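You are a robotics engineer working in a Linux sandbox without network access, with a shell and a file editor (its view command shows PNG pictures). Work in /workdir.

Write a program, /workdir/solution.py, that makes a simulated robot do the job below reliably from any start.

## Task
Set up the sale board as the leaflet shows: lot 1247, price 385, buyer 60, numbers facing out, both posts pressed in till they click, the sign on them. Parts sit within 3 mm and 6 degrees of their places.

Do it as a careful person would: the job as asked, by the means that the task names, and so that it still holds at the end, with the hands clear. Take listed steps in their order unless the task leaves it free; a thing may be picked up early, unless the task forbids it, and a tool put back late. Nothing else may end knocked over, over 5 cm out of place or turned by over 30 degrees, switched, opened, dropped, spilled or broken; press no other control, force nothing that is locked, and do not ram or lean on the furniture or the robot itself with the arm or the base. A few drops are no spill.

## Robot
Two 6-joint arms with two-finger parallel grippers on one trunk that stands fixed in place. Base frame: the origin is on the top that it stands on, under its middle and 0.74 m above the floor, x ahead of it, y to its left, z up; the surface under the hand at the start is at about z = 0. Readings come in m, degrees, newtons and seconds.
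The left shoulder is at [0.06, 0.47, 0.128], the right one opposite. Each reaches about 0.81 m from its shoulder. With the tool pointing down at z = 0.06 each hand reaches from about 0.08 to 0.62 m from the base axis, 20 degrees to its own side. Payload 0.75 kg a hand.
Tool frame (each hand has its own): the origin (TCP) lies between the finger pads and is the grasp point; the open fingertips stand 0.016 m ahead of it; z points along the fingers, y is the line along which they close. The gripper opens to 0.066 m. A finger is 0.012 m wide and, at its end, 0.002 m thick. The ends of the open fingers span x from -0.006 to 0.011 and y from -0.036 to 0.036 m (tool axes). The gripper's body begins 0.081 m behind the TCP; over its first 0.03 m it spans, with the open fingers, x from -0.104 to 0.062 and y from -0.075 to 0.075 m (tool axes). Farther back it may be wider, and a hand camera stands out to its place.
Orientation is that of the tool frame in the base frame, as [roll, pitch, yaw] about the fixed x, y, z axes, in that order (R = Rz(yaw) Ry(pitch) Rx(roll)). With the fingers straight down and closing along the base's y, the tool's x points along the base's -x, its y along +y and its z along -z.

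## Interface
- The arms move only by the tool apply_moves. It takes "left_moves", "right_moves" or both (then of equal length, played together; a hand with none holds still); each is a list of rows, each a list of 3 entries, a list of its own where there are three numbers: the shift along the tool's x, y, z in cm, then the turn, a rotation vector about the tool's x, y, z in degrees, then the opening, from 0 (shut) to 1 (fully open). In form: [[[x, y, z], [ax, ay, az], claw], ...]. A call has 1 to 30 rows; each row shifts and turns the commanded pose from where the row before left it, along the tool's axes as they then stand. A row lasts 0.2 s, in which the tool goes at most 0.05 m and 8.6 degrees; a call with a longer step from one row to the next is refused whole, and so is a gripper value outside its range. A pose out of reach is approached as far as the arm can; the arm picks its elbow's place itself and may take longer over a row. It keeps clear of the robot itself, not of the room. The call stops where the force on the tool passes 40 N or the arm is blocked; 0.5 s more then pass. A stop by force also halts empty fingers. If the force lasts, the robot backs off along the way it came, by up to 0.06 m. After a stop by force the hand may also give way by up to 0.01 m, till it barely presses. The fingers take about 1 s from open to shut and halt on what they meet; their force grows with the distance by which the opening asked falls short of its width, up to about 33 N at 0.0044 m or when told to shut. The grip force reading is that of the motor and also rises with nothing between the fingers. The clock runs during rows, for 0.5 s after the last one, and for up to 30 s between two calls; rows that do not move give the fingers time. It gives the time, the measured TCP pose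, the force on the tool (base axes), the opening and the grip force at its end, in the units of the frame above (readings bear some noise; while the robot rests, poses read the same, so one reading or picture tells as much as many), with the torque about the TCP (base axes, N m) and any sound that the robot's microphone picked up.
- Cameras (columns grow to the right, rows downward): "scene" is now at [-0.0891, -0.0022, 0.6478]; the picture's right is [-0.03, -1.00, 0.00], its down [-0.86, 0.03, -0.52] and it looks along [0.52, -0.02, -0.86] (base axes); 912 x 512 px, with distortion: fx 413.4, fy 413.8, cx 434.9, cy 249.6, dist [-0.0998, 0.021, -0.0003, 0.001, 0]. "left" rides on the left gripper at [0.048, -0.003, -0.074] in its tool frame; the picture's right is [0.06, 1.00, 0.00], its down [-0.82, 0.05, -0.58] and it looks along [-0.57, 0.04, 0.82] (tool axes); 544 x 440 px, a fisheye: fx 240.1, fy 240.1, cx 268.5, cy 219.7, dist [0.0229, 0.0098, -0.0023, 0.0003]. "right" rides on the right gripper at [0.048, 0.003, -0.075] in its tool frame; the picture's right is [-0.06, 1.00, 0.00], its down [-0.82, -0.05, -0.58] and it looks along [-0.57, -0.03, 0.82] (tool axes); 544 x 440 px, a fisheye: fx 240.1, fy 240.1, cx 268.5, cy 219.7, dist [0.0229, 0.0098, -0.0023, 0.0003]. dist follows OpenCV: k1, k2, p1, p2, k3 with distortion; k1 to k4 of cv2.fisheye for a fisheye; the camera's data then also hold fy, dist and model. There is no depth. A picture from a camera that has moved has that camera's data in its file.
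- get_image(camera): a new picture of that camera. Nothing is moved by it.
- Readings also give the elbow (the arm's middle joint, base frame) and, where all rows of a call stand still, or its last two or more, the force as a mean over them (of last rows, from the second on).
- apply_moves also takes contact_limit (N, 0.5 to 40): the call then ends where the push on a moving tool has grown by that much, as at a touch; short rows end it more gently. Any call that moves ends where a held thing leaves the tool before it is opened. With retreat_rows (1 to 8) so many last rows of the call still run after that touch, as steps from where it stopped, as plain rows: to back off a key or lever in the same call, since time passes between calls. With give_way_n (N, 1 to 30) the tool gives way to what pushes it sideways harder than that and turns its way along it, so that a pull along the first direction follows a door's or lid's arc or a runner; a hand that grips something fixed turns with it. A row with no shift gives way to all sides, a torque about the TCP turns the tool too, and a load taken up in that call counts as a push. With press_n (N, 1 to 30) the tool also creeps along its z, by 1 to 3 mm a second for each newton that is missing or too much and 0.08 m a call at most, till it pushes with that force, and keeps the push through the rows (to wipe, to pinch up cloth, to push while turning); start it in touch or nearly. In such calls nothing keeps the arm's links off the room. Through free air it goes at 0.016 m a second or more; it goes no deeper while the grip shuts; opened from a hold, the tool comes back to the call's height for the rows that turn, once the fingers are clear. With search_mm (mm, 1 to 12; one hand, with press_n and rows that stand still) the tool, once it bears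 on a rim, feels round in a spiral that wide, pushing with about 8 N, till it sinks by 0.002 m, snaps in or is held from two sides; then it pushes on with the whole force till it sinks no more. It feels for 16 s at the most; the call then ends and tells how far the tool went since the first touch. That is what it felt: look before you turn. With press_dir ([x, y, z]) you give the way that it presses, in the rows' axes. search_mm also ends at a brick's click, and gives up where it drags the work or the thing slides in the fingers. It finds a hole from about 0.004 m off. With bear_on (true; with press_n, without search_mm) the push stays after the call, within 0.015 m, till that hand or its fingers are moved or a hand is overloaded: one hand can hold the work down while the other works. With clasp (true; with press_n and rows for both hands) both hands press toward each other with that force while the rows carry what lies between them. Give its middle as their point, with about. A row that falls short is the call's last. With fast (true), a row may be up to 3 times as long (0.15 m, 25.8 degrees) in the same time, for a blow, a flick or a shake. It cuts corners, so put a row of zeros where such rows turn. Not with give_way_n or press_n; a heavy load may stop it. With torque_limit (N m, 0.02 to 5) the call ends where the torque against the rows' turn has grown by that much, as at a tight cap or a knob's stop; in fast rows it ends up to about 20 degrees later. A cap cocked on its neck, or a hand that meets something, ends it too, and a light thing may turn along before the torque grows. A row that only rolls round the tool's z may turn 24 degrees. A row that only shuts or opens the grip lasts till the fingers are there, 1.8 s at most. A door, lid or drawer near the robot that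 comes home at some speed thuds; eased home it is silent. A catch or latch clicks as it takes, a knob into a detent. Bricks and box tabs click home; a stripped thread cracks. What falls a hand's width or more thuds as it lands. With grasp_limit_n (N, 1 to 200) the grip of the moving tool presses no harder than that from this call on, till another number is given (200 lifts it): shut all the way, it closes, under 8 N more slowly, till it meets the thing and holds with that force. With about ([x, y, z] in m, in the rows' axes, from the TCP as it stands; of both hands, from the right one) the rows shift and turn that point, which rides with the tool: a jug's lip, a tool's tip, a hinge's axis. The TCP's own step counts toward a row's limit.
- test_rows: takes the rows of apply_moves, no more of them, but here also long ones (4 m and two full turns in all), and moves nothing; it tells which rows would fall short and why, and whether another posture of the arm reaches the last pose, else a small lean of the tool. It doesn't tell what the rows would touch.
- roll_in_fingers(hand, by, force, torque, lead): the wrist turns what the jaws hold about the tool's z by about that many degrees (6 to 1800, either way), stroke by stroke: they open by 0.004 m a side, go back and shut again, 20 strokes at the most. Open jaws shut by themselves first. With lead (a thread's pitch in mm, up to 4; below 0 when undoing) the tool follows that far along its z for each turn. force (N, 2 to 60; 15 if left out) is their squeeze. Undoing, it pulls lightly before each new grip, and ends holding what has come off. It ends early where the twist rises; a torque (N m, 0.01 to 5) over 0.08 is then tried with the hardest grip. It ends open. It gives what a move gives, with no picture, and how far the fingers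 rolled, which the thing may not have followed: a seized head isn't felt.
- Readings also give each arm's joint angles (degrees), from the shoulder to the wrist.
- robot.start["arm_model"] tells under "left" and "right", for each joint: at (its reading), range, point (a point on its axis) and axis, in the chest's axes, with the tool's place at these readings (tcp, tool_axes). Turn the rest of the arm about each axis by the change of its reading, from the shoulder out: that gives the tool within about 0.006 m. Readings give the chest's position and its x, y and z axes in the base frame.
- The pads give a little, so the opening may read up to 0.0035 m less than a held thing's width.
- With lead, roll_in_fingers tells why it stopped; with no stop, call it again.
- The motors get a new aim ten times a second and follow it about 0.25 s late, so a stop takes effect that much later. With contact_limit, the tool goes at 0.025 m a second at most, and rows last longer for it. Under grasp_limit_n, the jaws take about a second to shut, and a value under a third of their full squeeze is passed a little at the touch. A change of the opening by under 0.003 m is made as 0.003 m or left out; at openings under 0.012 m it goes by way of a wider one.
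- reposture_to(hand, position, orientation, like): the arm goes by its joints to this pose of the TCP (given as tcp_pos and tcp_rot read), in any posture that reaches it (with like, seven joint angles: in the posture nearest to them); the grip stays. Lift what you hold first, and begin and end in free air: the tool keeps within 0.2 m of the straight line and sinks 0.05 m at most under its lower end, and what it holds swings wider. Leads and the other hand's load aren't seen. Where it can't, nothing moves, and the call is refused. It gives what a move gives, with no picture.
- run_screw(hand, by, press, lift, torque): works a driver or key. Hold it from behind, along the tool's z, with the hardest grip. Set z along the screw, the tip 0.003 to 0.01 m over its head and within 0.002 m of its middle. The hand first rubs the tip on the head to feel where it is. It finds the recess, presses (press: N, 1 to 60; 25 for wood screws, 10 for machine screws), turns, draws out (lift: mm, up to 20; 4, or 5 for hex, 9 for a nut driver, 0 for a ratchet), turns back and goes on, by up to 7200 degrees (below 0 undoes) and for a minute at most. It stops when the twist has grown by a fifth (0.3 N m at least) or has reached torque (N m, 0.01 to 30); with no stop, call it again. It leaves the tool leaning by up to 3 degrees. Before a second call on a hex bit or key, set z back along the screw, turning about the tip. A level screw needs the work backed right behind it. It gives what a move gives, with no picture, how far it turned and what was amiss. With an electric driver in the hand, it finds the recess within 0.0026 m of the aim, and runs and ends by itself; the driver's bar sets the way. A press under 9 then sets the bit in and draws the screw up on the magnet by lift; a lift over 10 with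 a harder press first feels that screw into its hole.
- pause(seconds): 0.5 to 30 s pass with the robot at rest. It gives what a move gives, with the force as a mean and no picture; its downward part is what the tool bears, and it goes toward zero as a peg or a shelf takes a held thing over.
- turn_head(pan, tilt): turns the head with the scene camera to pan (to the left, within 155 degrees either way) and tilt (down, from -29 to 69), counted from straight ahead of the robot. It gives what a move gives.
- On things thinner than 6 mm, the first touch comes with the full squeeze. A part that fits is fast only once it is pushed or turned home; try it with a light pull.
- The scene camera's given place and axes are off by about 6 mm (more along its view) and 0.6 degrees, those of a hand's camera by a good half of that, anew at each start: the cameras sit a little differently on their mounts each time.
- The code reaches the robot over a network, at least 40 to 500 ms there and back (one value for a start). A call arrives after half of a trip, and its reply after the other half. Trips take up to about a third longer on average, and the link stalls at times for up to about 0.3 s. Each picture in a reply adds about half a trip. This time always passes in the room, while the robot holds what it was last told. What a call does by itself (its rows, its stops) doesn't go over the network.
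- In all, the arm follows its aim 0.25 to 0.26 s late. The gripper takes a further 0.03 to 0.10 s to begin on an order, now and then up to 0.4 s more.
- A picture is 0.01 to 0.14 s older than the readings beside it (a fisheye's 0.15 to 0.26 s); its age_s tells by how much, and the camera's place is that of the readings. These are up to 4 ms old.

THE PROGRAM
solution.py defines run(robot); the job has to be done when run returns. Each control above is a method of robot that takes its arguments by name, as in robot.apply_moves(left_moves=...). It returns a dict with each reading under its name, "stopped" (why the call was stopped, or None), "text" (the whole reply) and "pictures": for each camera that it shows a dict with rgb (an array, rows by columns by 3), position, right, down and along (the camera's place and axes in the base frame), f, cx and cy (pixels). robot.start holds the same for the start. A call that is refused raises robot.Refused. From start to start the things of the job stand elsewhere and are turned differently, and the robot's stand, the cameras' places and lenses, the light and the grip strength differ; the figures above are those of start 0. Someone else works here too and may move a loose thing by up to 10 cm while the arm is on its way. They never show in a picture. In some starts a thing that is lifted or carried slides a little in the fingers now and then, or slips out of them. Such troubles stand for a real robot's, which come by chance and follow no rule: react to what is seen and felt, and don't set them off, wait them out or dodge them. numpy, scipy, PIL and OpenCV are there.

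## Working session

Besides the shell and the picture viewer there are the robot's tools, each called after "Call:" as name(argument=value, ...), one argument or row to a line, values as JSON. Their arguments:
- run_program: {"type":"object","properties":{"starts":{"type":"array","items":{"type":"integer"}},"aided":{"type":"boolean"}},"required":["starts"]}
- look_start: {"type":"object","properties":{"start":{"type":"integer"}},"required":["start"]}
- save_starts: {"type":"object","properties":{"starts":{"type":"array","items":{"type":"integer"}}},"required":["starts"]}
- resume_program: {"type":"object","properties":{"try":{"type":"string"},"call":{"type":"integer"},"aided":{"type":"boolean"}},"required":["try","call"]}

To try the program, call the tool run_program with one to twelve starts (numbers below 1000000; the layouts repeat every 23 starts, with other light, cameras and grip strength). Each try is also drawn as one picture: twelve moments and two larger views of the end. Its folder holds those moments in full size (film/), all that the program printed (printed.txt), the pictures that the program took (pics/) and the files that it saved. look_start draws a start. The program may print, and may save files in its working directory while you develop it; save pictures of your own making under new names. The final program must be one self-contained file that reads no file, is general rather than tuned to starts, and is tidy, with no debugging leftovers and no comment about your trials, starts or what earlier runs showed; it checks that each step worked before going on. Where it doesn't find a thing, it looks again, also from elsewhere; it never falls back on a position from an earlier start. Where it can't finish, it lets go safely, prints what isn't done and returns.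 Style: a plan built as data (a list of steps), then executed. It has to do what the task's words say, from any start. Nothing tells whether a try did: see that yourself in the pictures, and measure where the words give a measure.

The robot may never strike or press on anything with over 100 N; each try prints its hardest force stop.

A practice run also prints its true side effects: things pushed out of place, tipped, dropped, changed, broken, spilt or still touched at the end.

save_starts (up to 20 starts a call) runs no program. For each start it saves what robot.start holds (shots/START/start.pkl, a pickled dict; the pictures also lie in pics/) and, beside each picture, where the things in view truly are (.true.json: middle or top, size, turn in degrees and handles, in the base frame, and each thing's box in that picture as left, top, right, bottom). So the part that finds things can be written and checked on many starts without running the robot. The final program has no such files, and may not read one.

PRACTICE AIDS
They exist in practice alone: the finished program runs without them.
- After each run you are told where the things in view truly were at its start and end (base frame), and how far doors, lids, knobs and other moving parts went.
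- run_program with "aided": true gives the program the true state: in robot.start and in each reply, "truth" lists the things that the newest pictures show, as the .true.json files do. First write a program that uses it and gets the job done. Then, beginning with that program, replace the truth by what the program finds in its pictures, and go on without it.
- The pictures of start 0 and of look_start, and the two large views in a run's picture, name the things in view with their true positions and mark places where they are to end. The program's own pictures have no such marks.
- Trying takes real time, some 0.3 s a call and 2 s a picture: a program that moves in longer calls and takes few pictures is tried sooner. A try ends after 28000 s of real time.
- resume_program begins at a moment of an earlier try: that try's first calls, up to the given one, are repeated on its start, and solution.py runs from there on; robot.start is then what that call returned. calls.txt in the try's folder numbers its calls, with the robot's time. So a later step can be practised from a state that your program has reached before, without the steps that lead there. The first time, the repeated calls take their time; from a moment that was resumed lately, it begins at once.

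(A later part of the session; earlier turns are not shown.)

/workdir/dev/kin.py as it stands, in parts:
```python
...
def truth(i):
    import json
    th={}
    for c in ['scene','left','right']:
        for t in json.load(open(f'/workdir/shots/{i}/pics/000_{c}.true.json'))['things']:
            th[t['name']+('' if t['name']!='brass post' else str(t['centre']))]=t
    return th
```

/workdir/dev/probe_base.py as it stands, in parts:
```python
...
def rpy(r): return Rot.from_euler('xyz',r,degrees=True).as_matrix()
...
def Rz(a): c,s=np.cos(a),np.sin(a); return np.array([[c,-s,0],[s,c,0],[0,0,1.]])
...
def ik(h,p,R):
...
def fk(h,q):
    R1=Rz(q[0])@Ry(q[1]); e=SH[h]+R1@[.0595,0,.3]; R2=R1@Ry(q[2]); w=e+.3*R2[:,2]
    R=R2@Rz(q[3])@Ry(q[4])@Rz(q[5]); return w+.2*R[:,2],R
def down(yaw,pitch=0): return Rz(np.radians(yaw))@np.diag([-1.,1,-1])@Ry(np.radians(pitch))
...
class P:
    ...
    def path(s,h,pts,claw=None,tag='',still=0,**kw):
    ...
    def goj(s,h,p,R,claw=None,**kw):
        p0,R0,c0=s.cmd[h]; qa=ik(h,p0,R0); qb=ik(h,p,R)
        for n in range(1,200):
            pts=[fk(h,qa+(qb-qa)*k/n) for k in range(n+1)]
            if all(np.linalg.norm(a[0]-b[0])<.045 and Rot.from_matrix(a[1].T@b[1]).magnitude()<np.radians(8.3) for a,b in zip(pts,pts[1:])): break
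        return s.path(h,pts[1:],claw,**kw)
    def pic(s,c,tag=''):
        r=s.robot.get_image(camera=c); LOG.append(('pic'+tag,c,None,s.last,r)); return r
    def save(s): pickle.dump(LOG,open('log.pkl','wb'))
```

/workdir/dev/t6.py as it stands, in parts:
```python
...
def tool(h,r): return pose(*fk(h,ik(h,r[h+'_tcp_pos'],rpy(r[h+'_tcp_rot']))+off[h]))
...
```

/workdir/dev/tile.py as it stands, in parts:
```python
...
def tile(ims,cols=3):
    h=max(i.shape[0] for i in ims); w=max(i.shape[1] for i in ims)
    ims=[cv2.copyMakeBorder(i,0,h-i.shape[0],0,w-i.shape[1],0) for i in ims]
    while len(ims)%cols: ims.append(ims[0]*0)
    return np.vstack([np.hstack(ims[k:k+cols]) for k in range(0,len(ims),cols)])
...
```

View /workdir/dev/v.png

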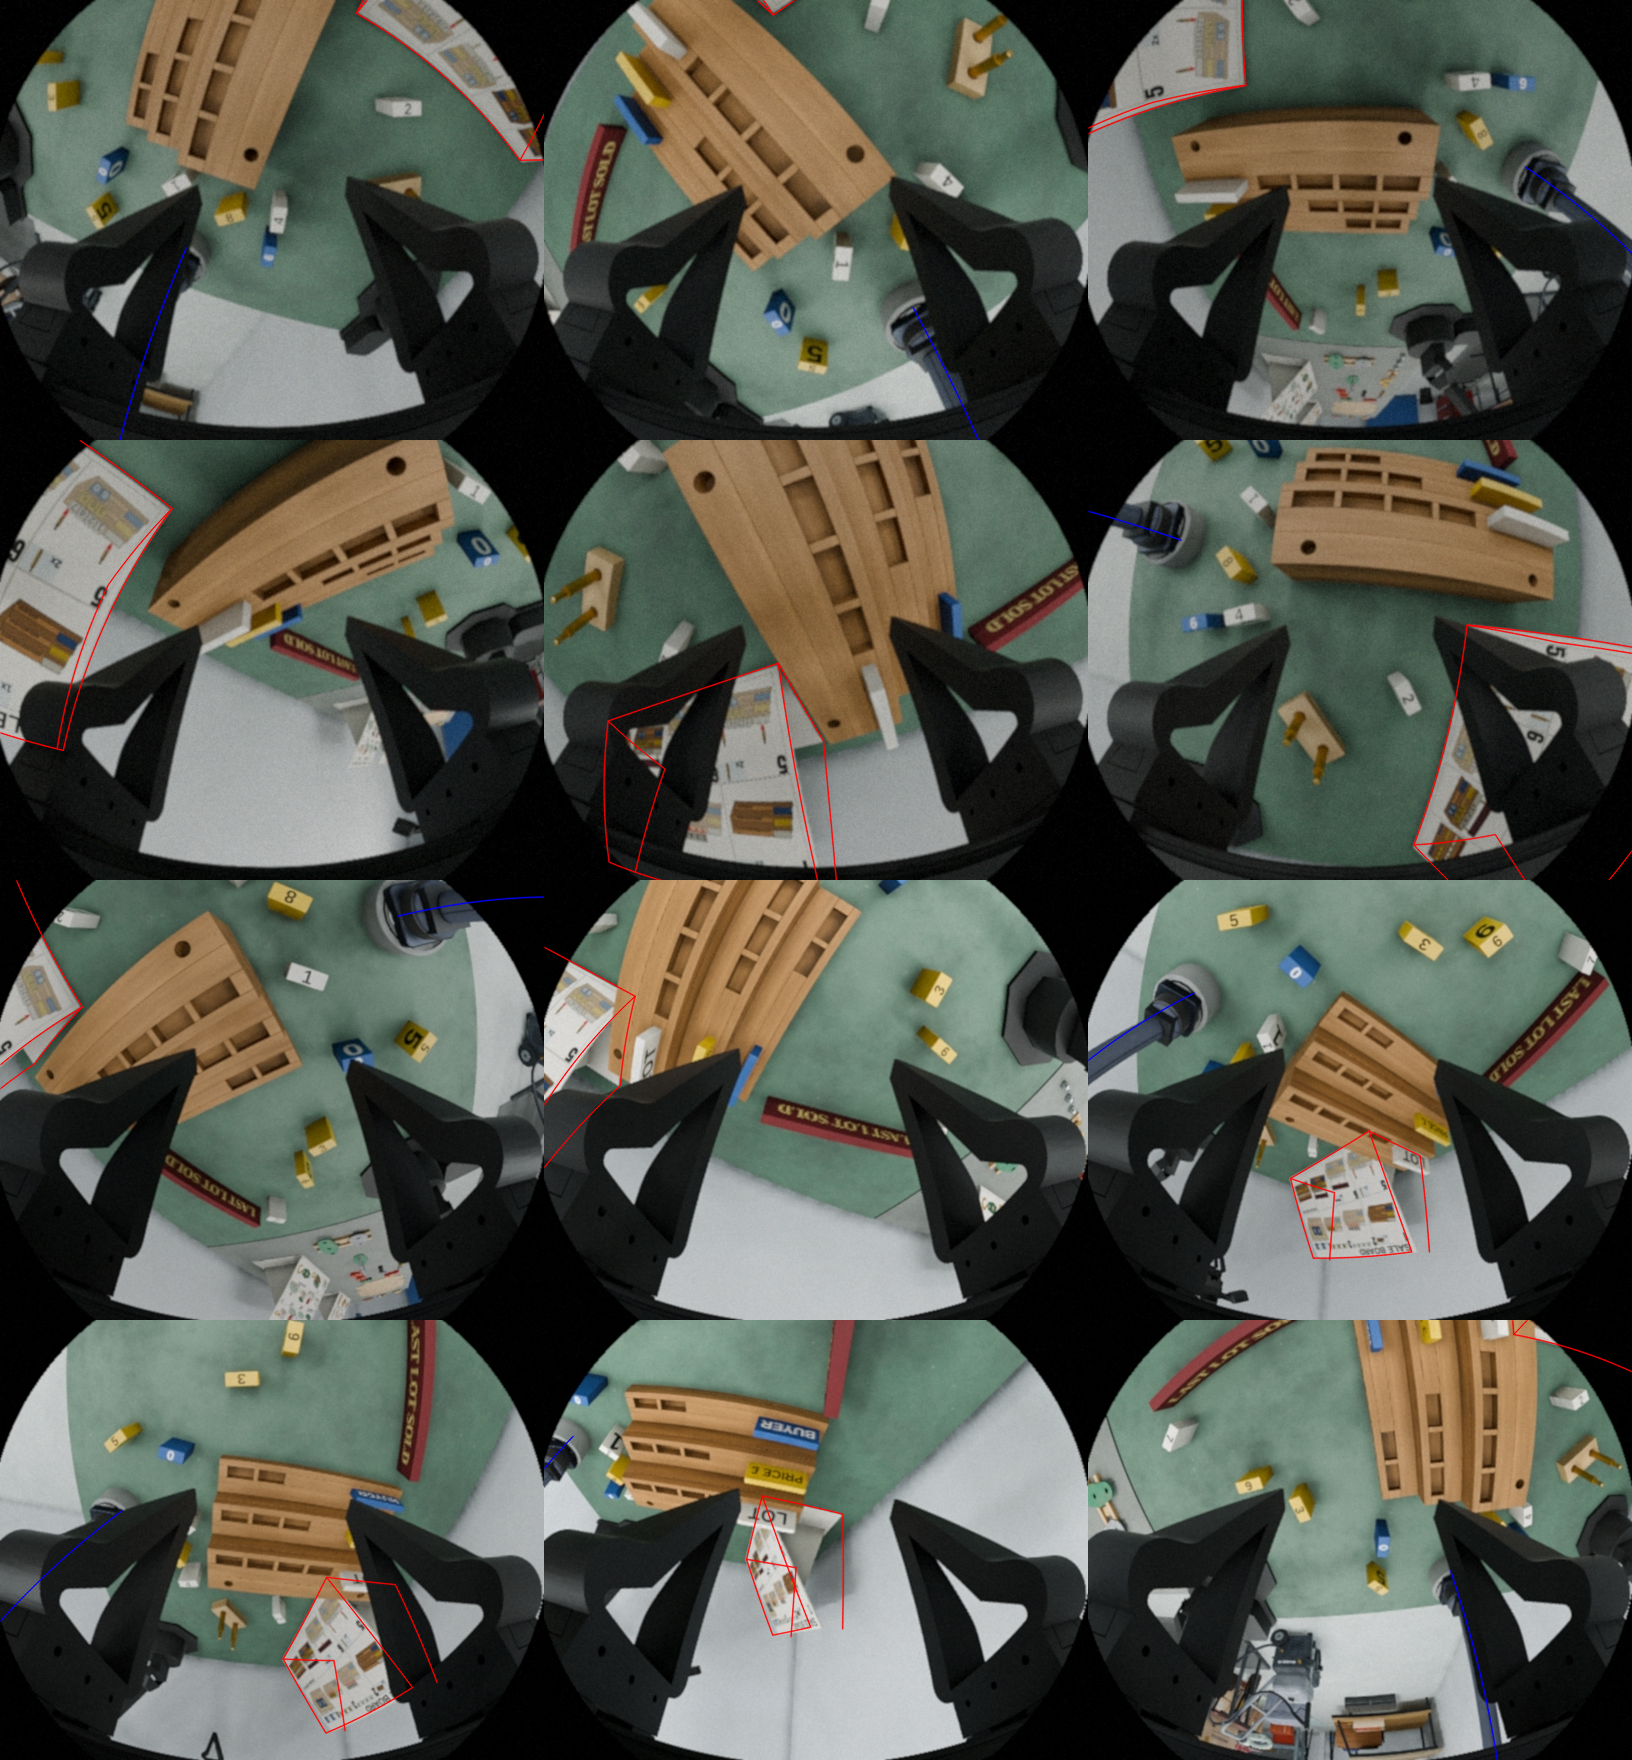

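```bash
mkdir -p /workdir/src; cd /workdir
cat > src/10_geometry.py <<'E'
"""Sets up the sale board: number blocks into their pockets, two posts pressed home, the sign on top.

One Kalman filter holds the arms' and cameras' errors and the pose of every thing; it is fed by
fitting edge models of the things to the pictures. A planner picks hand, grip and path for each move.
Metres and radians throughout; a pose is a 4 x 4 matrix; a thing's frame has x to its right, y to
its back and z up, with the origin in the middle of its foot.
"""
import itertools
from collections import namedtuple

import cv2
import numpy as np
from scipy.spatial import ConvexHull
from scipy.spatial.transform import Rotation

MM, DEG = 1e-3, np.pi / 180
HANDS = ('left', 'right')
UP = np.array([0., 0., 1.])


class Trouble(Exception):
    """A step went otherwise than planned."""


# ---------------------------------------------------------------- poses

def pose(position=(0, 0, 0), rotation=np.eye(3)):
    position, rotation = np.asarray(position, float), np.asarray(rotation, float)
    T = np.zeros(np.broadcast_shapes(position.shape[:-1], rotation.shape[:-2]) + (4, 4))
    T[..., :3, :3], T[..., :3, 3], T[..., 3, 3] = rotation, position, 1
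    return T


def turn(axis, angle):
    """The pose turned about axis 0, 1 or 2; angle may be an array."""
    i, j = (axis + 1) % 3, (axis + 2) % 3
    T = np.zeros(np.shape(angle) + (4, 4))
    T[..., axis, axis] = T[..., 3, 3] = 1
    T[..., i, i] = T[..., j, j] = np.cos(angle)
    T[..., j, i] = np.sin(angle)
    T[..., i, j] = -T[..., j, i]
    return T


def shift(x=0., y=0., z=0.):
    return pose((x, y, z))


def inv(T):
    R = np.swapaxes(T[..., :3, :3], -1, -2)
    return pose(-(R @ T[..., :3, 3:])[..., 0], R)


def apply(T, points):
    return np.asarray(points) @ np.swapaxes(T[..., :3, :3], -1, -2) + T[..., None, :3, 3]


def twist(d):
    """The pose of a shift and a rotation vector."""
    return pose(d[..., :3], Rotation.from_rotvec(d[..., 3:]).as_matrix())


def untwist(T):
    return np.concatenate([T[..., :3, 3], Rotation.from_matrix(T[..., :3, :3]).as_rotvec()], -1)


def norm(v):
    return np.linalg.norm(v, axis=-1)


def unit(v):
    return v / (norm(v)[..., None] + 1e-12)


# ---------------------------------------------------------------- the arms' kinematics

SHOULDER = {'left': np.array([.06, .47, .128]), 'right': np.array([.06, -.47, .128])}
ELBOW, FOREARM, HAND_LENGTH = np.array([.0595, 0, .3]), .3, .2
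JOINT_LOW = np.array([-150, -95, 34, -120, 14, -170]) * DEG
JOINT_HIGH = np.array([150, 66, 165, 120, 121, 170]) * DEG


def links(hand, q):
    """The frames of the six joints and of the tool at joint angles q."""
    waist = pose(SHOULDER[hand]) @ turn(2, q[..., 0])
    shoulder = waist @ turn(1, q[..., 1])
    elbow = shoulder @ pose(ELBOW) @ turn(1, q[..., 2])
    roll = elbow @ shift(z=FOREARM) @ turn(2, q[..., 3])
    pitch = roll @ turn(1, q[..., 4])
    wrist = pitch @ turn(2, q[..., 5])
    return waist, shoulder, elbow, roll, pitch, wrist, wrist @ shift(z=HAND_LENGTH)


def forward(hand, q):
    return links(hand, q)[-1]


def inverse(hand, T):
    """The joint angles, elbow up, of a tool pose; beyond reach they are those of the stretched arm."""
    w = T[..., :3, 3] - HAND_LENGTH * T[..., :3, 2] - SHOULDER[hand]
    upper, crook = norm(ELBOW), np.arctan2(ELBOW[0], ELBOW[2])
    bend = np.arccos(np.clip((norm(w) ** 2 - upper ** 2 - FOREARM ** 2) / (2 * upper * FOREARM), -1, 1))
    waist = np.arctan2(w[..., 1], w[..., 0])
    shoulder = (np.arctan2(norm(w[..., :2]), w[..., 2]) - crook
                - np.arctan2(FOREARM * np.sin(bend), upper + FOREARM * np.cos(bend)))
    M = turn(1, -shoulder - bend - crook) @ turn(2, -waist) @ T
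    return np.stack([waist, shoulder, bend + crook, np.arctan2(M[..., 1, 2], M[..., 0, 2]),
                     np.arccos(np.clip(M[..., 2, 2], -1, 1)), np.arctan2(M[..., 2, 1], -M[..., 2, 0])], -1)


def leeway(q):
    """How far the joints are from the ends of their working ranges (below 0: outside)."""
    return np.minimum(q - JOINT_LOW, JOINT_HIGH - q).min(-1)


def jacobian(hand, q):
    """The tool's speed and spin (base axes) for each joint's speed."""
    *frames, tool = links(hand, q)
    axes = np.array([F[:3, k] for F, k in zip(frames, (2, 1, 1, 2, 1, 2))])
    return np.hstack([np.cross(axes, [tool[:3, 3] - F[:3, 3] for F in frames]), axes]).T


E
cat > src/20_shapes.py <<'E'
# ---------------------------------------------------------------- shapes

PAINTS = dict(mat=(108, 140, 118), wood=(190, 145, 100), white=(215, 215, 212), yellow=(215, 180, 60),
              blue=(55, 105, 175), red=(130, 50, 55), brass=(165, 115, 25), pine=(215, 180, 135),
              robot=(45, 45, 45))
PALETTE = np.array(list(PAINTS.values()), float)
MOST_PLANES = 14


def box(x0, x1, y0, y1, z0, z1):
    return np.array(list(itertools.product((x0, x1), (y0, y1), (z0, z1)))) * MM


def ring(radius, z, x=0, y=0):
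    a = np.arange(12) * 30 * DEG
    return np.c_[x + radius * np.cos(a), y + radius * np.sin(a), np.full(12, z)] * MM


def rod(radius, z0, z1, x=0, y=0):
    return np.vstack([ring(radius, z0, x, y), ring(radius, z1, x, y)])


class Shape:
    """Convex solids, each (corners, paint), and the rims of holes in their tops."""

    def __init__(self, solids, rims=()):
        planes, edges = [], []
        for corners, _ in solids:
            hull = ConvexHull(corners)
            faces = np.round(hull.equations, 6) + 0.
            planes.append(np.resize(np.unique(faces, axis=0), (MOST_PLANES, 4)))
            for f, triangle in enumerate(hull.simplices):
                for k, g in enumerate(hull.neighbors[f]):
                    if g > f and faces[f, :3] @ faces[g, :3] < .9999:
                        edges.append([*corners[np.delete(triangle, k)], faces[f, :3], faces[g, :3]])
        for rim in rims:
            edges += [[a, b, UP, UP] for a, b in zip(rim, np.roll(rim, -1, 0))]
        self.edges, self.planes = np.array(edges), np.array(planes)
        self.corners = [corners for corners, _ in solids]
        self.paints = np.array([list(PAINTS).index(paint) for _, paint in solids])
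        self.centres = np.array([corners.mean(0) for corners in self.corners])
        self.radii = np.array([norm(corners - corners.mean(0)).max() for corners in self.corners])
        self.low, self.high = np.vstack(self.corners).min(0), np.vstack(self.corners).max(0)
        self.middle = (self.low + self.high) / 2


def skin(corners, spacing):
    """Points all over a solid whose eight corners are ordered like those of a box."""
    c = corners.reshape(2, 2, 2, 3)
    steps = [np.linspace(0, 1, 1 + int(np.ceil(norm(np.diff(c, axis=k)).max() / spacing))) for k in range(3)]
    u = np.array(list(itertools.product(*steps)))
    u = u[((u == 0) | (u == 1)).any(1)]
    return np.einsum('ni,nj,nk,ijkd->nd', *[np.c_[1 - w, w] for w in u.T], c)


# The board's steps from the top down: paint of the row, front, back, height, line of the pockets, their count (mm).
STEPS = (('white', 12, 100, 98, 32, 4), ('yellow', -44, 12, 60, -24, 3), ('blue', -100, -44, 22, -80, 2))
POCKET_DEPTH, POST_DEPTH, POST_SHOULDER, POST_LENGTH = 14, 25, 77, 95
POCKETS = {paint: [(121 - 48 * k, y, height) for k in reversed(range(count))]
           for paint, _, _, height, y, count in STEPS}
HOLES = [(-120, 84, 98), (120, 84, 98)]

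BOARD = Shape([(box(-155, 155, front, back, 0, height), 'wood') for _, front, back, height, _, _ in STEPS]
              + [(box(-147, -57, y - 6, y + 6, height, height + 34), paint) for paint, _, _, height, y, _ in STEPS],
              [box(x - 20.7, x + 20.7, y - 9.75, y + 9.75, z, z)[[0, 4, 6, 2]]
               for row in POCKETS.values() for x, y, z in row] + [ring(7.4, z, x, y) for x, y, z in HOLES])
BLOCKS = {paint: Shape([(box(-20, 20, -9, 9, 0, 56), paint)]) for paint in POCKETS}
POST = Shape([(rod(7.1, 0, POST_SHOULDER), 'brass'), (rod(4.05, POST_SHOULDER, POST_LENGTH - 1), 'brass')])
HOLDER = Shape([(box(-50, 50, -22, 22, 0, 24), 'pine')])
SIGN = Shape([(box(-140, 140, -9, 9, 0, 50), 'red')])
LEAFLET = Shape([(np.array([[x, y, z] for x in (-210, 210) for y, z in ((-96.5, 0), (38, 265), (96.5, 0))]) * MM,
                  'white')])
POLE_LEAN = turn(1, -12.2 * DEG)
BODY = Shape([(rod(52, 0, 40), 'robot'), (apply(POLE_LEAN, rod(36, 0, 620)), 'robot')]
             + [(corners, 'robot') for y in (-470, 470)
                for corners in (rod(108, 0, 24, 60, y), rod(62, 0, 170, 60, y), box(-140, 0, y - 42, y + 42, 0, 50))])

# A finger's sections along the tool's z: z, then x and y (beyond the half opening) from and to (mm).
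FINGER = ((16, -1.8, 8.1, 0, 2), (-20, -14.5, 15, 3.5, 18.3), (-40, -23, 23, 5.5, 27), (-68, -29, 29, 7, 29))
FINGER_PIECES = [np.array([[s[1 + i], s[3 + j], s[0]] for i in (0, 1) for j in (0, 1) for s in pair]) * MM
                 for pair in zip(FINGER, FINGER[1:])]
HAND_PIECES = [box(-36, 30, -75, 75, -100, -68), box(-104, -55, -26, 26, -130, -83), box(40, 62, -9, 9, -90, -68),
               box(-35, 35, -35, 35, -230, -100)]
FULL_OPENING = .066
PAD = np.array([3., 0, 8]) * MM


def gripper_points():
    """Points on the gripper, the side to which each opens, and the room that each needs."""
    parts = [(skin(corners * (1, side, 1), spacing * MM), side, room * MM) for side in (-1, 1)
             for corners, spacing, room in zip(FINGER_PIECES, (8, 14, 16), (0, 2, 3))]
    parts += [(skin(corners, spacing * MM), 0, room * MM)
              for corners, spacing, room in zip(HAND_PIECES, (17, 18, 12, 26), (4, 5, 3, 10))]
    return (np.vstack([p for p, _, _ in parts]),
            *(np.concatenate([np.full(len(part[0]), part[k]) for part in parts]) for k in (1, 2)))


GRIPPER, GRIPPER_SIDE, GRIPPER_ROOM = gripper_points()


class Solids:
    """The solids of several bodies, each (shape, pose), in the base frame."""

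    def __init__(self, bodies):
        self.planes = np.vstack([shape.planes @ inv(T) for shape, T in bodies])
        self.centres = np.vstack([apply(T, shape.centres) for shape, T in bodies])
        self.radii = np.concatenate([shape.radii for shape, _ in bodies])
        self.paints = np.concatenate([shape.paints for shape, _ in bodies])
        self.owners = np.concatenate([[k] * len(shape.paints) for k, (shape, _) in enumerate(bodies)])

    def distance(self, points, within=.05):
        """Each point's distance to the nearest solid, up to `within` (below 0: inside it)."""
        flat = points.reshape(-1, 3)
        nearest = np.full(len(flat), within)
        gaps = norm(self.centres - np.clip(self.centres, flat.min(0), flat.max(0))) - self.radii
        for k in np.flatnonzero(gaps < within):
            close = np.flatnonzero(((flat - self.centres[k]) ** 2).sum(1) < (self.radii[k] + within) ** 2)
            heights = self.planes[k, :, :3] @ flat[close].T + self.planes[k, :, 3:]
            nearest[close] = np.minimum(nearest[close], heights.max(0))
        return nearest.reshape(points.shape[:-1])

    def cast(self, origin, rays):
        """For each ray: how far it goes, the body that it meets (-1: none) and the colour seen there."""
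        depth, owner = np.full(len(rays), np.inf), np.full(len(rays), -1)
        colour = np.tile(PALETTE[0], (len(rays), 1))
        toward = self.centres - origin
        passes = rays @ toward.T > np.sqrt(np.maximum(norm(toward) ** 2 - self.radii ** 2, 0)) - (
            norm(toward) < self.radii)
        for k in np.flatnonzero(passes.any(0)):
            i, planes = np.flatnonzero(passes[:, k]), self.planes[k]
            slope = rays[i] @ planes[:, :3].T + 1e-12
            t = -(planes[:, :3] @ origin + planes[:, 3]) / slope
            entries = np.where(slope < 0, t, -np.inf)
            enter, leave = entries.max(1), np.where(slope < 0, np.inf, t).min(1)
            hit = (0 < enter) & (enter < leave) & (enter < depth[i])
            light = .62 + .38 * np.clip(planes[entries[hit].argmax(1), 2], -.5, 1)
            depth[i[hit]], owner[i[hit]] = enter[hit], self.owners[k]
            colour[i[hit]] = np.outer(light, PALETTE[self.paints[k]])
        return depth, owner, colour


E
cat > dev/feas.py <<'E'
import sys,time
exec(open('/workdir/src/10_geometry.py').read()); exec(open('/workdir/src/20_shapes.py').read())
from kin import truth
print(len(GRIPPER))
NAMES=dict(one='white',two='white',four='white',seven='white',three='yellow',eight='yellow',five='yellow',six='blue',zero='blue',nine='yellow')
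def layout(i):
    t=truth(i); W={}
    P=lambda a,z=0:shift(*a['centre'][:2],z)@turn(2,a['yaw']*DEG)
    t.setdefault('leaflet',dict(centre=[.59,-.37],yaw=-90)); t.setdefault('figure nine block',dict(centre=[.305,.273],yaw=-90))
    W['board']=(BOARD,P(t['stepped board'])); W['sign']=(SIGN,P(t['red sign'])); W['leaflet']=(LEAFLET,P(t['leaflet']))
    ps=[v for k,v in t.items() if 'brass' in k]
    for k,p in enumerate(ps): W['post%d'%k]=(POST,P(p,.004))
    W['holder']=(HOLDER,P(dict(centre=np.mean([p['centre'] for p in ps],0),yaw=ps[0]['yaw'])))
    for n,c in NAMES.items(): W[n]=(BLOCKS[c],P(t[f'figure {n} block']))
    W['body']=(BODY,np.eye(4)); return W
DOWN=turn(1,np.pi)
def grasps(kind):
    out=[]
    tilts=np.arange(-70,71,10)
    if kind=='block': A=[((0,0,.045),0,0)]; yaws=(0,180)
    if kind=='sign': A=[((x,0,.034),0,abs(x)*500) for x in(0,-.025,.025,-.05,.05)]; yaws=(0,180)
    if kind=='post': A=[((0,0,.062),0,0)]; yaws=range(0,360,30)
    if kind=='pin': A=[((0,0,.086),0,0)]; yaws=range(0,360,30)
    for a,_,c in A:
        for y in yaws:
            for t in tilts: out.append((pose(a)@turn(2,y*DEG)@turn(1,t*DEG)@DOWN@pose(-PAD),abs(t)+c,t,a[0]))
    return out
def feasible(W,name,T,G,width,lift,hands=HANDS):
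    S=Solids([v for k,v in W.items() if k!=name]); out={}
    Ts=T@np.array([g[0] for g in G]); pts=GRIPPER+np.outer(GRIPPER_SIDE*(width/2+.005),[0,1,0])
    ok={h:(leeway(inverse(h,Ts))>0)&(leeway(inverse(h,shift(z=lift)@Ts))>0) for h in hands}
    for k in np.flatnonzero(np.any(list(ok.values()),0)):
        p=apply(Ts[k],pts); c=(np.minimum(S.distance(p),p[:,2])-GRIPPER_ROOM).min()
        if c>.002:
            for h in hands:
                if ok[h][k]: out[h[0],k]=G[k][1]
    return out
def study(W,verbose=True):
    W=dict(W); B=W['board'][1]; txt=[]; worst=0
    seats=[(n,B@shift(x*MM,y*MM,(z-14)*MM),'block',.018,.04) for n,(x,y,z) in zip(NAMES,sum(POCKETS.values(),[]))]
    seats+=[('post%d'%k,B@shift(x*MM,y*MM,.073),'post',.014,.04) for k,(x,y,z) in enumerate(HOLES)]+[('sign',B@shift(0,.084,.15),'sign',.018,.03)]
    for n,T,kind,w,lift in seats:
        G=grasps(kind); a=feasible(W,n,W[n][1],G,w,.04); b=feasible(W,n,T,G,w,lift)
        if kind=='post': both=[(max(a[i],b[j]),i[0]) for i in a for j in b if i[0]==j[0] and G[i[1]][2]==G[j[1]][2]]
        else: both=[(a[k],k[0]) for k in a if k in b]
        f=lambda d:'%s%d'%min(((k[0],v) for k,v in d.items()),key=lambda e:e[1]) if d else 'XXX'
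        txt.append(('%s%d'%min(both)[::-1] if both and min(both)[0]<=max(30,min(a.values()),min(b.values())) else f(a)+'>'+f(b)).ljust(8))
        W[n]=(W[n][0],T)
    return ' '.join(txt)
if __name__=='__main__':
    for i in range(23):
        W=layout(i); B=W['board'][1]; t=time.time()
        print('%2d (%.2f,%5.2f,%4.0f)'%(i,B[0,3],B[1,3],np.degrees(np.arctan2(B[1,0],B[0,0]))),study(W))
    print(time.time()-t)
E
cd dev; python feas.py
```

```text
636
 0 (0.32,-0.09, -90) r10      r0       r0       l20>r0   r0       r0       r10      r0       l0>r0    r20      r0       l0>r0   
 1 (0.32,-0.01, -90) l10      r0       r0       r0       l10      r0       l0>r0    r0       l0>r0    r0>l0    r0       l0>r20  
 2 (0.35, 0.05,-177) l10      r10      r0       l0       l0       l0       l0       r0>l0    l0       r20      r0       l0>r10  
 3 (0.39,-0.04,  93) r0       r0       l0       l0       l20      r20      l0       r0>l10   l0       r0       r20      l20     
 4 (0.54,-0.02,  -1) l40      r0>XXX   r0>XXX   l0>XXX   l0>XXX   r0>XXX   l0>XXX   r0>XXX   l0>XXX   r30      r0>l60   l40     
 5 (0.44, 0.04,-168) l0>r30   r20      r10      l0>r0    l0       l0       l0       l0       l0       r50      r0       l0>r20  
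 6 (0.28,-0.04,  31) l0       r0       r10      l30      l0>r0    r0       l0>r10   r0       l0>r0    r0       r30      l0      
 7 (0.30,-0.06, -90) l10      r0       r0       r10      l20      r0       l0>r0    r0       l0>r0    r30      r0       l30     
 8 (0.26, 0.06, -90) l0       r10      r0       l20      l0       r0       l10>r0   r30>l0   l0       r0>l0    r0       l0      
 9 (0.45, 0.01,  -2) l10      l0>l30   r0>l40   l0>XXX   l0>XXX   r0>XXX   l0>XXX   r20      l0>XXX   r30      r0>l30   l10     
10 (0.32,-0.01,  35) l0       r10      r20      l0       l0>r0    r10      l0>XXX   r0       l0>r20   r0       r0>l0    l0      
11 (0.32,-0.07,  87) l0>r0    r0       r0       l0       r0       r0       l0       r10      l0       r0       r10      l25     
12 (0.36,-0.05,   3) l10      r10      r20      l0>r30   l0>r0    r0       l0>r10   r0       l0>r0    r0       r0>l20   l10     
13 (0.30,-0.08, -88) l20      r0       r0       l0>r0    l20      XXX>r0   l0>r0    r0       l0>r0    r20      r0       l0>r0   
14 (0.41,-0.03, 157) r10      r0       r0       l0       l10      r0>l0    l0       r0>l0    l0       r0       r0       l0>r0   
15 (0.38,-0.10, -83) l30      r0       r0       l0>r0    l0>r0    r0       r0       r0       l0>r0    r30      r0       l0>r20  
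16 (0.24,-0.07,  91) l20      r0       r0       r0       l20>l0   r0       l0       r0       l0       r0       r0       l20     
17 (0.29, 0.03, -95) l0       r0       r0       l30      l0       r10      l0>r0    r0       l10      r0>l0    r0       l20     
18 (0.34,-0.04,-101) r10      r0       r0       l0>r0    r0       r0       l0>r0    r0       l0>r0    r0>l10   r0       l0>r10  
19 (0.29,-0.07, 177) l0>r0    r0       r0       l0>r0    l40>r0   r0       l20>l0   XXX>l0   l0       r0       r0       l0>r0   
20 (0.27,-0.06,   3) l0       r0       r0       l0>r10   l0>r0    r0       l0>r0    r0       l0>r0    r0       r20      l0      
21 (0.39,-0.07, -88) l30      r0       r0       r0       l0>r0    r0       l0>r0    r0       l0>r0    r0>l20   r0       l0>r30  
22 (0.36, 0.01,  99) l10      r10      r0>l0    l0       l0       r0>l0    l0       r0>l0    l0       r0       r30      l0      
0.4432218074798584
```

```bash
cd /workdir
cp dev/probe_base.py solution.py; cat >> solution.py <<'E'
def run(robot):
    s=P(robot); D=[]
    try: go(robot,s,D)
    finally: s.save(); pickle.dump(D,open('stairs.pkl','wb'))
def go(robot,s,D):
    H=('left','right')
    def sync(h,p,R):
        robot.reposture_to(hand=h,position=list(p),orientation=list(Rot.from_matrix(R).as_euler('xyz',degrees=True))); s.cmd[h][:2]=[np.array(p),R]
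    for h,p in (('left',[.25,.45,.3]),('right',[.25,-.45,.3])):
        s.goj(h,np.array(p),down(0)); sync(h,p,down(0))
    for x,y,z,yaw,tilt in((.3,.3,.26,0,0),(.4,.15,.24,45,0),(.33,.11,.3,40,-35)):
        q0={}
        for h,sg in zip(H,(1,-1)):
            s.goj(h,np.array([x,y*sg,z]),down(-yaw*sg,tilt)); q0[h]=ik(h,*s.cmd[h][:2])
        seq=[0,.5,1,1.5,2,2.1,2.2,2.3,2.4,2.5,2.6,2.7,2.8,3.0,3.2,3.2,2.9,2.6,2.3,2.0,1.7,1.4,1.1,.8,.5,.2,-.1,-.2,-.3,-.4,-.5,-.6,-.7,-2.5,0,0,-3,1,1.3,1.6]
        for v in seq:
            rows={}
            for h in H:
                q=q0[h]+np.radians(v)*np.array([.6*(1 if h=='left' else -1),-1,1,1,1,1]); p,R=fk(h,q); p0,R0,c=s.cmd[h]
                n=2 if np.linalg.norm(p-p0)>.02 else 1; rr=[]
                qa=ik(h,p0,R0)
                n=3 if abs(q[2]-qa[2])>.02 else 1
                for k in range(1,n+1):
                    p,R=fk(h,qa+(q-qa)*k/n); rr.append([list(R0.T@(p-p0)*100),list(Rot.from_matrix(R0.T@R).as_rotvec(degrees=True)),1]); p0,R0=p,R
                rows[h+'_moves']=rr+[[[0,0,0],[0,0,0],1]]; s.cmd[h][:2]=[p,R]
            r=robot.apply_moves(**rows)
            for h in H: D.append((h,ik(h,*s.cmd[h][:2]),ik(h,np.array(r[h+'_tcp_pos']),rpy(r[h+'_tcp_rot'])),r[h+'_joint angles'],r['stopped']))
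    for h,p in (('left',[.25,.45,.3]),('right',[.25,-.45,.3])): s.goj(h,np.array(p),down(0))
    def brd():
        r=s.pic('scene'); t=[t for t in r['truth'] if t['name']=='stepped board'][0]; print(t); return np.array([*t['centre'][:2],0]),t['yaw']
    b,yaw=brd()
    if abs(yaw+90)>2: return
    OFF={'right':np.radians([0.65,0.03,-0.02,-1.13,-1.02,2.01]),'left':np.radians([-0.27,0.32,0.11,2.47,0.95,-2.13])}
    def T(h,p,R): return fk(h,ik(h,np.array(p),R)-OFF[h]-np.radians([0,.7,.4,0,0,0]))
    h='left'
    for k in range(2):
        b,yaw=brd(); R=down(yaw); c=b+Rz(np.radians(yaw))@[-.085,.032,0]
        s.goj(h,*T(h,c+[0,0,.2],R),claw=.7); s.go(h,*T(h,c+[0,0,.165],R),step=.01,still=6)
    s.go(h,*T(h,c+[0,0,.124],R),step=.01,still=2); s.path(h,[],claw=0,still=1,tag='shut'); s.pic(h)
    for k in range(1,7):
        s.go(h,*T(h,c+Rz(np.radians(yaw))@[-.015*k,0,.124],R),step=.005,tag='pull'); brd()
    s.pic(h)
E
```

```text
(no output)
```

Call:
run_program(
  starts=[1,3],
  aided=true,
)

```text
start 1: the program ran to its end; ended at 199 s after 155 calls; force stops 0; side effects: board base is still touched; picture: runs/010_start1/film.png
truly, at the start (base frame, m): stepped board middle [0.321, -0.013, 0.066], turned -90.0 degrees; figure three block middle [0.253, 0.274, 0.028], turned -29.0 degrees; figure one block middle [0.152, 0.142, 0.028], turned -42.0 degrees; figure zero block middle [0.277, 0.356, 0.028], turned 20.0 degrees; figure seven block middle [0.1, 0.001, 0.028], turned -78.0 degrees; figure five block middle [0.12, 0.28, 0.028], turned -156.0 degrees; figure four block middle [0.144, -0.303, 0.028], turned -159.0 degrees; figure six block middle [0.261, -0.457, 0.028], turned 153.0 degrees; figure eight block middle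 [0.154, -0.055, 0.028], turned -24.0 degrees; figure two block middle [0.284, -0.255, 0.028], turned 22.0 degrees; red sign middle [0.549, 0.183, 0.025], turned 106.0 degrees; brass post middle [0.394, -0.236, 0.052], turned -108.0 degrees; brass post middle [0.376, -0.289, 0.052], turned -108.0 degrees; post holder middle [0.385, -0.262, 0.012], turned -108.0 degrees; figure nine block middle [0.305, 0.273, 0.028], turned -87.0 degrees; leaflet middle [0.579, -0.371, 0.133], turned -102.0 degrees
truly, at the end (base frame, m): stepped board middle [0.309, 0.054, 0.066], turned -90.0 degrees; figure three block middle [0.253, 0.274, 0.028], turned -29.0 degrees; figure one block middle [0.152, 0.142, 0.028], turned -42.0 degrees; figure zero block middle [0.277, 0.356, 0.028], turned 20.0 degrees; figure seven block middle [0.1, 0.001, 0.028], turned -78.0 degrees; figure five block middle [0.12, 0.28, 0.028], turned -156.0 degrees; figure four block middle [0.144, -0.303, 0.028], turned -159.0 degrees; figure six block middle [0.261, -0.457, 0.028], turned 153.0 degrees; figure eight block middle [0.154, -0.055, 0.028], turned -24.0 degrees; figure two block middle [0.284, -0.255, 0.028], turned 22.0 degrees; red sign middle [0.549, 0.183, 0.025], turned 106.0 degrees; brass post middle [0.394, -0.236, 0.052], turned -108.0 degrees; brass post middle [0.376, -0.289, 0.052], turned -108.0 degrees; figure nine block middle [0.305, 0.273, 0.028], turned -87.0 degrees; post holder middle [0.385, -0.262, 0.012], turned -108.0 degrees; leaflet middle [0.579, -0.371, 0.133], turned -102.0 degrees
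0.0656 0.2118] err mm [-0.3  3.2 -8.3] rot [1.4 0.8 0.1] F [-8.3, 11.1, -4.7] w 0.0461 0.0 None 
 left t 179.3 cmd [0.3505 0.0648 0.1768] err mm [  1.    1.  -11.1] rot [1.3 0.8 0. ] F [5.8, -8.1, 3.5] w 0.0461 0.0 None 
{'name': 'stepped board', 'centre': [0.321, -0.013, 0.066], 'size': [0.31, 0.2, 0.132], 'yaw': -90.0, 'tilt': 0, 'foot_top_z': [0.0, 0.132]}
 left t 180.8 cmd [0.35   0.0656 0.2118] err mm [  0.    2.7 -13. ] rot [1.4 0.8 0.1] F [-6.2, 7.2, -4.4] w 0.0461 0.0 None 
 left t 183.6 cmd [0.3505 0.0648 0.1768] err mm [  0.5   1.8 -13.3] rot [ 1.5  0.9 -0.1] F [8.3, -10.0, 3.0] w 0.0461 0.1 None 
 left t 185.7 cmd [0.3512 0.064  0.1358] err mm [-0.8  0.8 -5.9] rot [ 0.8  0.7 -0.2] F [2.6, -3.7, 3.5] w 0.0461 0.1 None 
shut left t 187.5 cmd [0.3512 0.064  0.1358] err mm [-0.6  1.3 -6.5] rot [ 0.8  0.6 -0.2] F [4.3, -5.7, 5.8] w 0.012 26.2 None 
pull left t 189.3 cmd [0.3514 0.0789 0.1356] err mm [-3.8 -9.1 -6.6] rot [-0.1  0.3 -0. ] F [12.0, -20.6, 6.9] w 0.012 26.2 None 
{'name': 'stepped board', 'centre': [0.319, -0.009, 0.066], 'size': [0.31, 0.2, 0.132], 'yaw': -90.0, 'tilt': 0, 'foot_top_z': [0.0, 0.132]}
pull left t 191.1 cmd [0.3516 0.0938 0.1353] err mm [ -8.3 -11.7  -6.8] rot [-0.1  0.7  0.4] F [10.0, -20.8, 6.2] w 0.012 26.0 None 
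{'name': 'stepped board', 'centre': [0.315, 0.003, 0.066], 'size': [0.31, 0.2, 0.132], 'yaw': -89.0, 'tilt': 0, 'foot_top_z': [0.0, 0.132]}
pull left t 192.9 cmd [0.3518 0.1087 0.1351] err mm [-11.4 -15.   -7.1] rot [-0.2  0.9  0.2] F [9.5, -21.2, 5.5] w 0.0118 26.2 None 
{'name': 'stepped board', 'centre': [0.312, 0.014, 0.066], 'size': [0.31, 0.2, 0.132], 'yaw': -89.0, 'tilt': 0, 'foot_top_z': [0.0, 0.132]}
pull left t 194.6 cmd [0.352  0.1236 0.1349] err mm [-12.6 -15.8  -7.4] rot [-0.2  1.2 -0.1] F [8.3, -20.7, 4.5] w 0.012 25.8 None 
{'name': 'stepped board', 'centre': [0.311, 0.027, 0.066], 'size': [0.31, 0.2, 0.132], 'yaw': -89.0, 'tilt': 0, 'foot_top_z': [0.0, 0.132]}
pull left t 196.6 cmd [0.3522 0.1385 0.1347] err mm [-13.4 -16.1  -7.9] rot [-0.5  1.  -0.5] F [8.1, -19.2, 4.3] w 0.012 25.9 None 
{'name': 'stepped board', 'centre': [0.309, 0.041, 0.066], 'size': [0.31, 0.2, 0.132], 'yaw': -90.0, 'tilt': 0, 'foot_top_z': [0.0, 0.132]}
pull left t 198.3 cmd [0.3525 0.1535 0.1345] err mm [-13.9 -16.5  -8.3] rot [-0.4  1.2 -0.7] F [7.5, -19.7, 3.5] w 0.012 26.0 None 
{'name': 'stepped board', 'centre': [0.309, 0.054, 0.066], 'size': [0.31, 0.2, 0.132], 'yaw': -90.0, 'tilt': 0, 'foot_top_z': [0.0, 0.132]}

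start 3: the program ran to its end; ended at 173 s after 133 calls; force stops 0; side effects: none; picture: runs/010_start3/film.png
truly, at the start (base frame, m): stepped board middle [0.39, -0.041, 0.066], turned 93.0 degrees; figure three block middle [0.228, 0.394, 0.028], turned 130.0 degrees; figure one block middle [0.139, 0.083, 0.028], turned 103.0 degrees; figure zero block middle [0.487, 0.327, 0.028], turned -52.0 degrees; figure seven block middle [0.189, 0.038, 0.028], turned 142.0 degrees; figure five block middle [0.487, 0.273, 0.028], turned -16.0 degrees; figure four block middle [0.099, 0.057, 0.028], turned -84.0 degrees; figure six block middle [0.419, -0.418, 0.028], turned -171.0 degrees; figure eight block middle [0.128, -0.202, 0.028], turned -67.0 degrees; figure two block middle [0.196, -0.226, 0.028], turned -45.0 degrees; red sign middle [0.398, 0.162, 0.025], turned -1.0 degrees; brass post middle [0.249, -0.335, 0.052], turned -55.0 degrees; brass post middle [0.281, -0.38, 0.052], turned -55.0 degrees; post holder middle [0.265, -0.358, 0.012], turned -55.0 degrees; figure nine block middle [0.305, 0.273, 0.028], turned -87.0 degrees; leaflet middle [0.622, -0.402, 0.133], turned -92.0 degrees
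truly, at the end (base frame, m): stepped board middle [0.39, -0.041, 0.066], turned 93.0 degrees; figure three block middle [0.228, 0.394, 0.028], turned 130.0 degrees; figure one block middle [0.139, 0.083, 0.028], turned 103.0 degrees; figure zero block middle [0.487, 0.327, 0.028], turned -52.0 degrees; figure seven block middle [0.189, 0.038, 0.028], turned 142.0 degrees; figure five block middle [0.487, 0.273, 0.028], turned -16.0 degrees; figure four block middle [0.099, 0.057, 0.028], turned -84.0 degrees; figure six block middle [0.419, -0.418, 0.028], turned -171.0 degrees; figure eight block middle [0.128, -0.202, 0.028], turned -67.0 degrees; figure two block middle [0.196, -0.226, 0.028], turned -45.0 degrees; red sign middle [0.398, 0.162, 0.025], turned -1.0 degrees; brass post middle [0.249, -0.335, 0.052], turned -55.0 degrees; brass post middle [0.281, -0.38, 0.052], turned -55.0 degrees; post holder middle [0.265, -0.358, 0.012], turned -55.0 degrees; figure nine block middle [0.305, 0.273, 0.028], turned -87.0 degrees; dome nut middle [0.135, 0.635, 0.011], turned -56.0 degrees
 left t 3.1 cmd [0.25 0.45 0.3 ] err mm [ 0.2  2.4 -1.8] rot [-0.9 -0.1  0.1] F [5.2, -0.9, 4.9] w 0.0661 0.0 None 
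 right t 6.2 cmd [ 0.25 -0.45  0.3 ] err mm [ 1.8 -2.3 -1.1] rot [ 0.4 -0.4 -0.1] F [5.0, 1.5, 4.7] w 0.0661 0.1 None 
 left t 8.9 cmd [0.3  0.3  0.26] err mm [-2.9  3.8 -5.5] rot [ 0.8  0.9 -0. ] F [-4.9, 3.4, -3.0] w 0.0661 0.1 None 
 right t 10.7 cmd [ 0.3  -0.3   0.26] err mm [-2.1 -3.6 -4.2] rot [-0.7  0.9 -0.1] F [-6.4, -4.1, -5.4] w 0.0661 0.0 None 
 left t 62.4 cmd [0.4  0.15 0.24] err mm [ 0.3  3.3 -7. ] rot [0.9 0.5 0.5] F [-8.9, 8.7, -5.5] w 0.0661 0.1 None 
 right t 64.6 cmd [ 0.4  -0.15  0.24] err mm [-2.2 -1.5 -8.6] rot [-1.   0.8 -0.1] F [-11.1, -9.8, -6.8] w 0.0661 0.0 None 
 left t 115.8 cmd [0.33 0.11 0.3 ] err mm [  1.4  -1.1 -11.4] rot [ 1.5  1.2 -0.2] F [5.7, -7.9, 4.7] w 0.0661 0.0 None 
 right t 117.6 cmd [ 0.33 -0.11  0.3 ] err mm [  1.8   3.8 -11.5] rot [-1.5  1.4  0. ] F [6.4, 9.8, 4.3] w 0.0661 0.1 None 
 left t 170.0 cmd [0.25 0.45 0.3 ] err mm [ 2.5  1.2 -2.7] rot [ 0.3  0.5 -0.1] F [5.1, -0.9, 3.9] w 0.0661 0.0 None 
 right t 172.7 cmd [ 0.25 -0.45  0.3 ] err mm [ 3.6  1.9 -0.8] rot [-0.1  0.1  0. ] F [5.8, 1.1, 5.4] w 0.0661 0.0 None 
{'name': 'stepped board', 'centre': [0.39, -0.041, 0.066], 'size': [0.31, 0.2, 0.132], 'yaw': 93.0, 'tilt': 0, 'foot_top_z': [0.0, 0.132]}
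```

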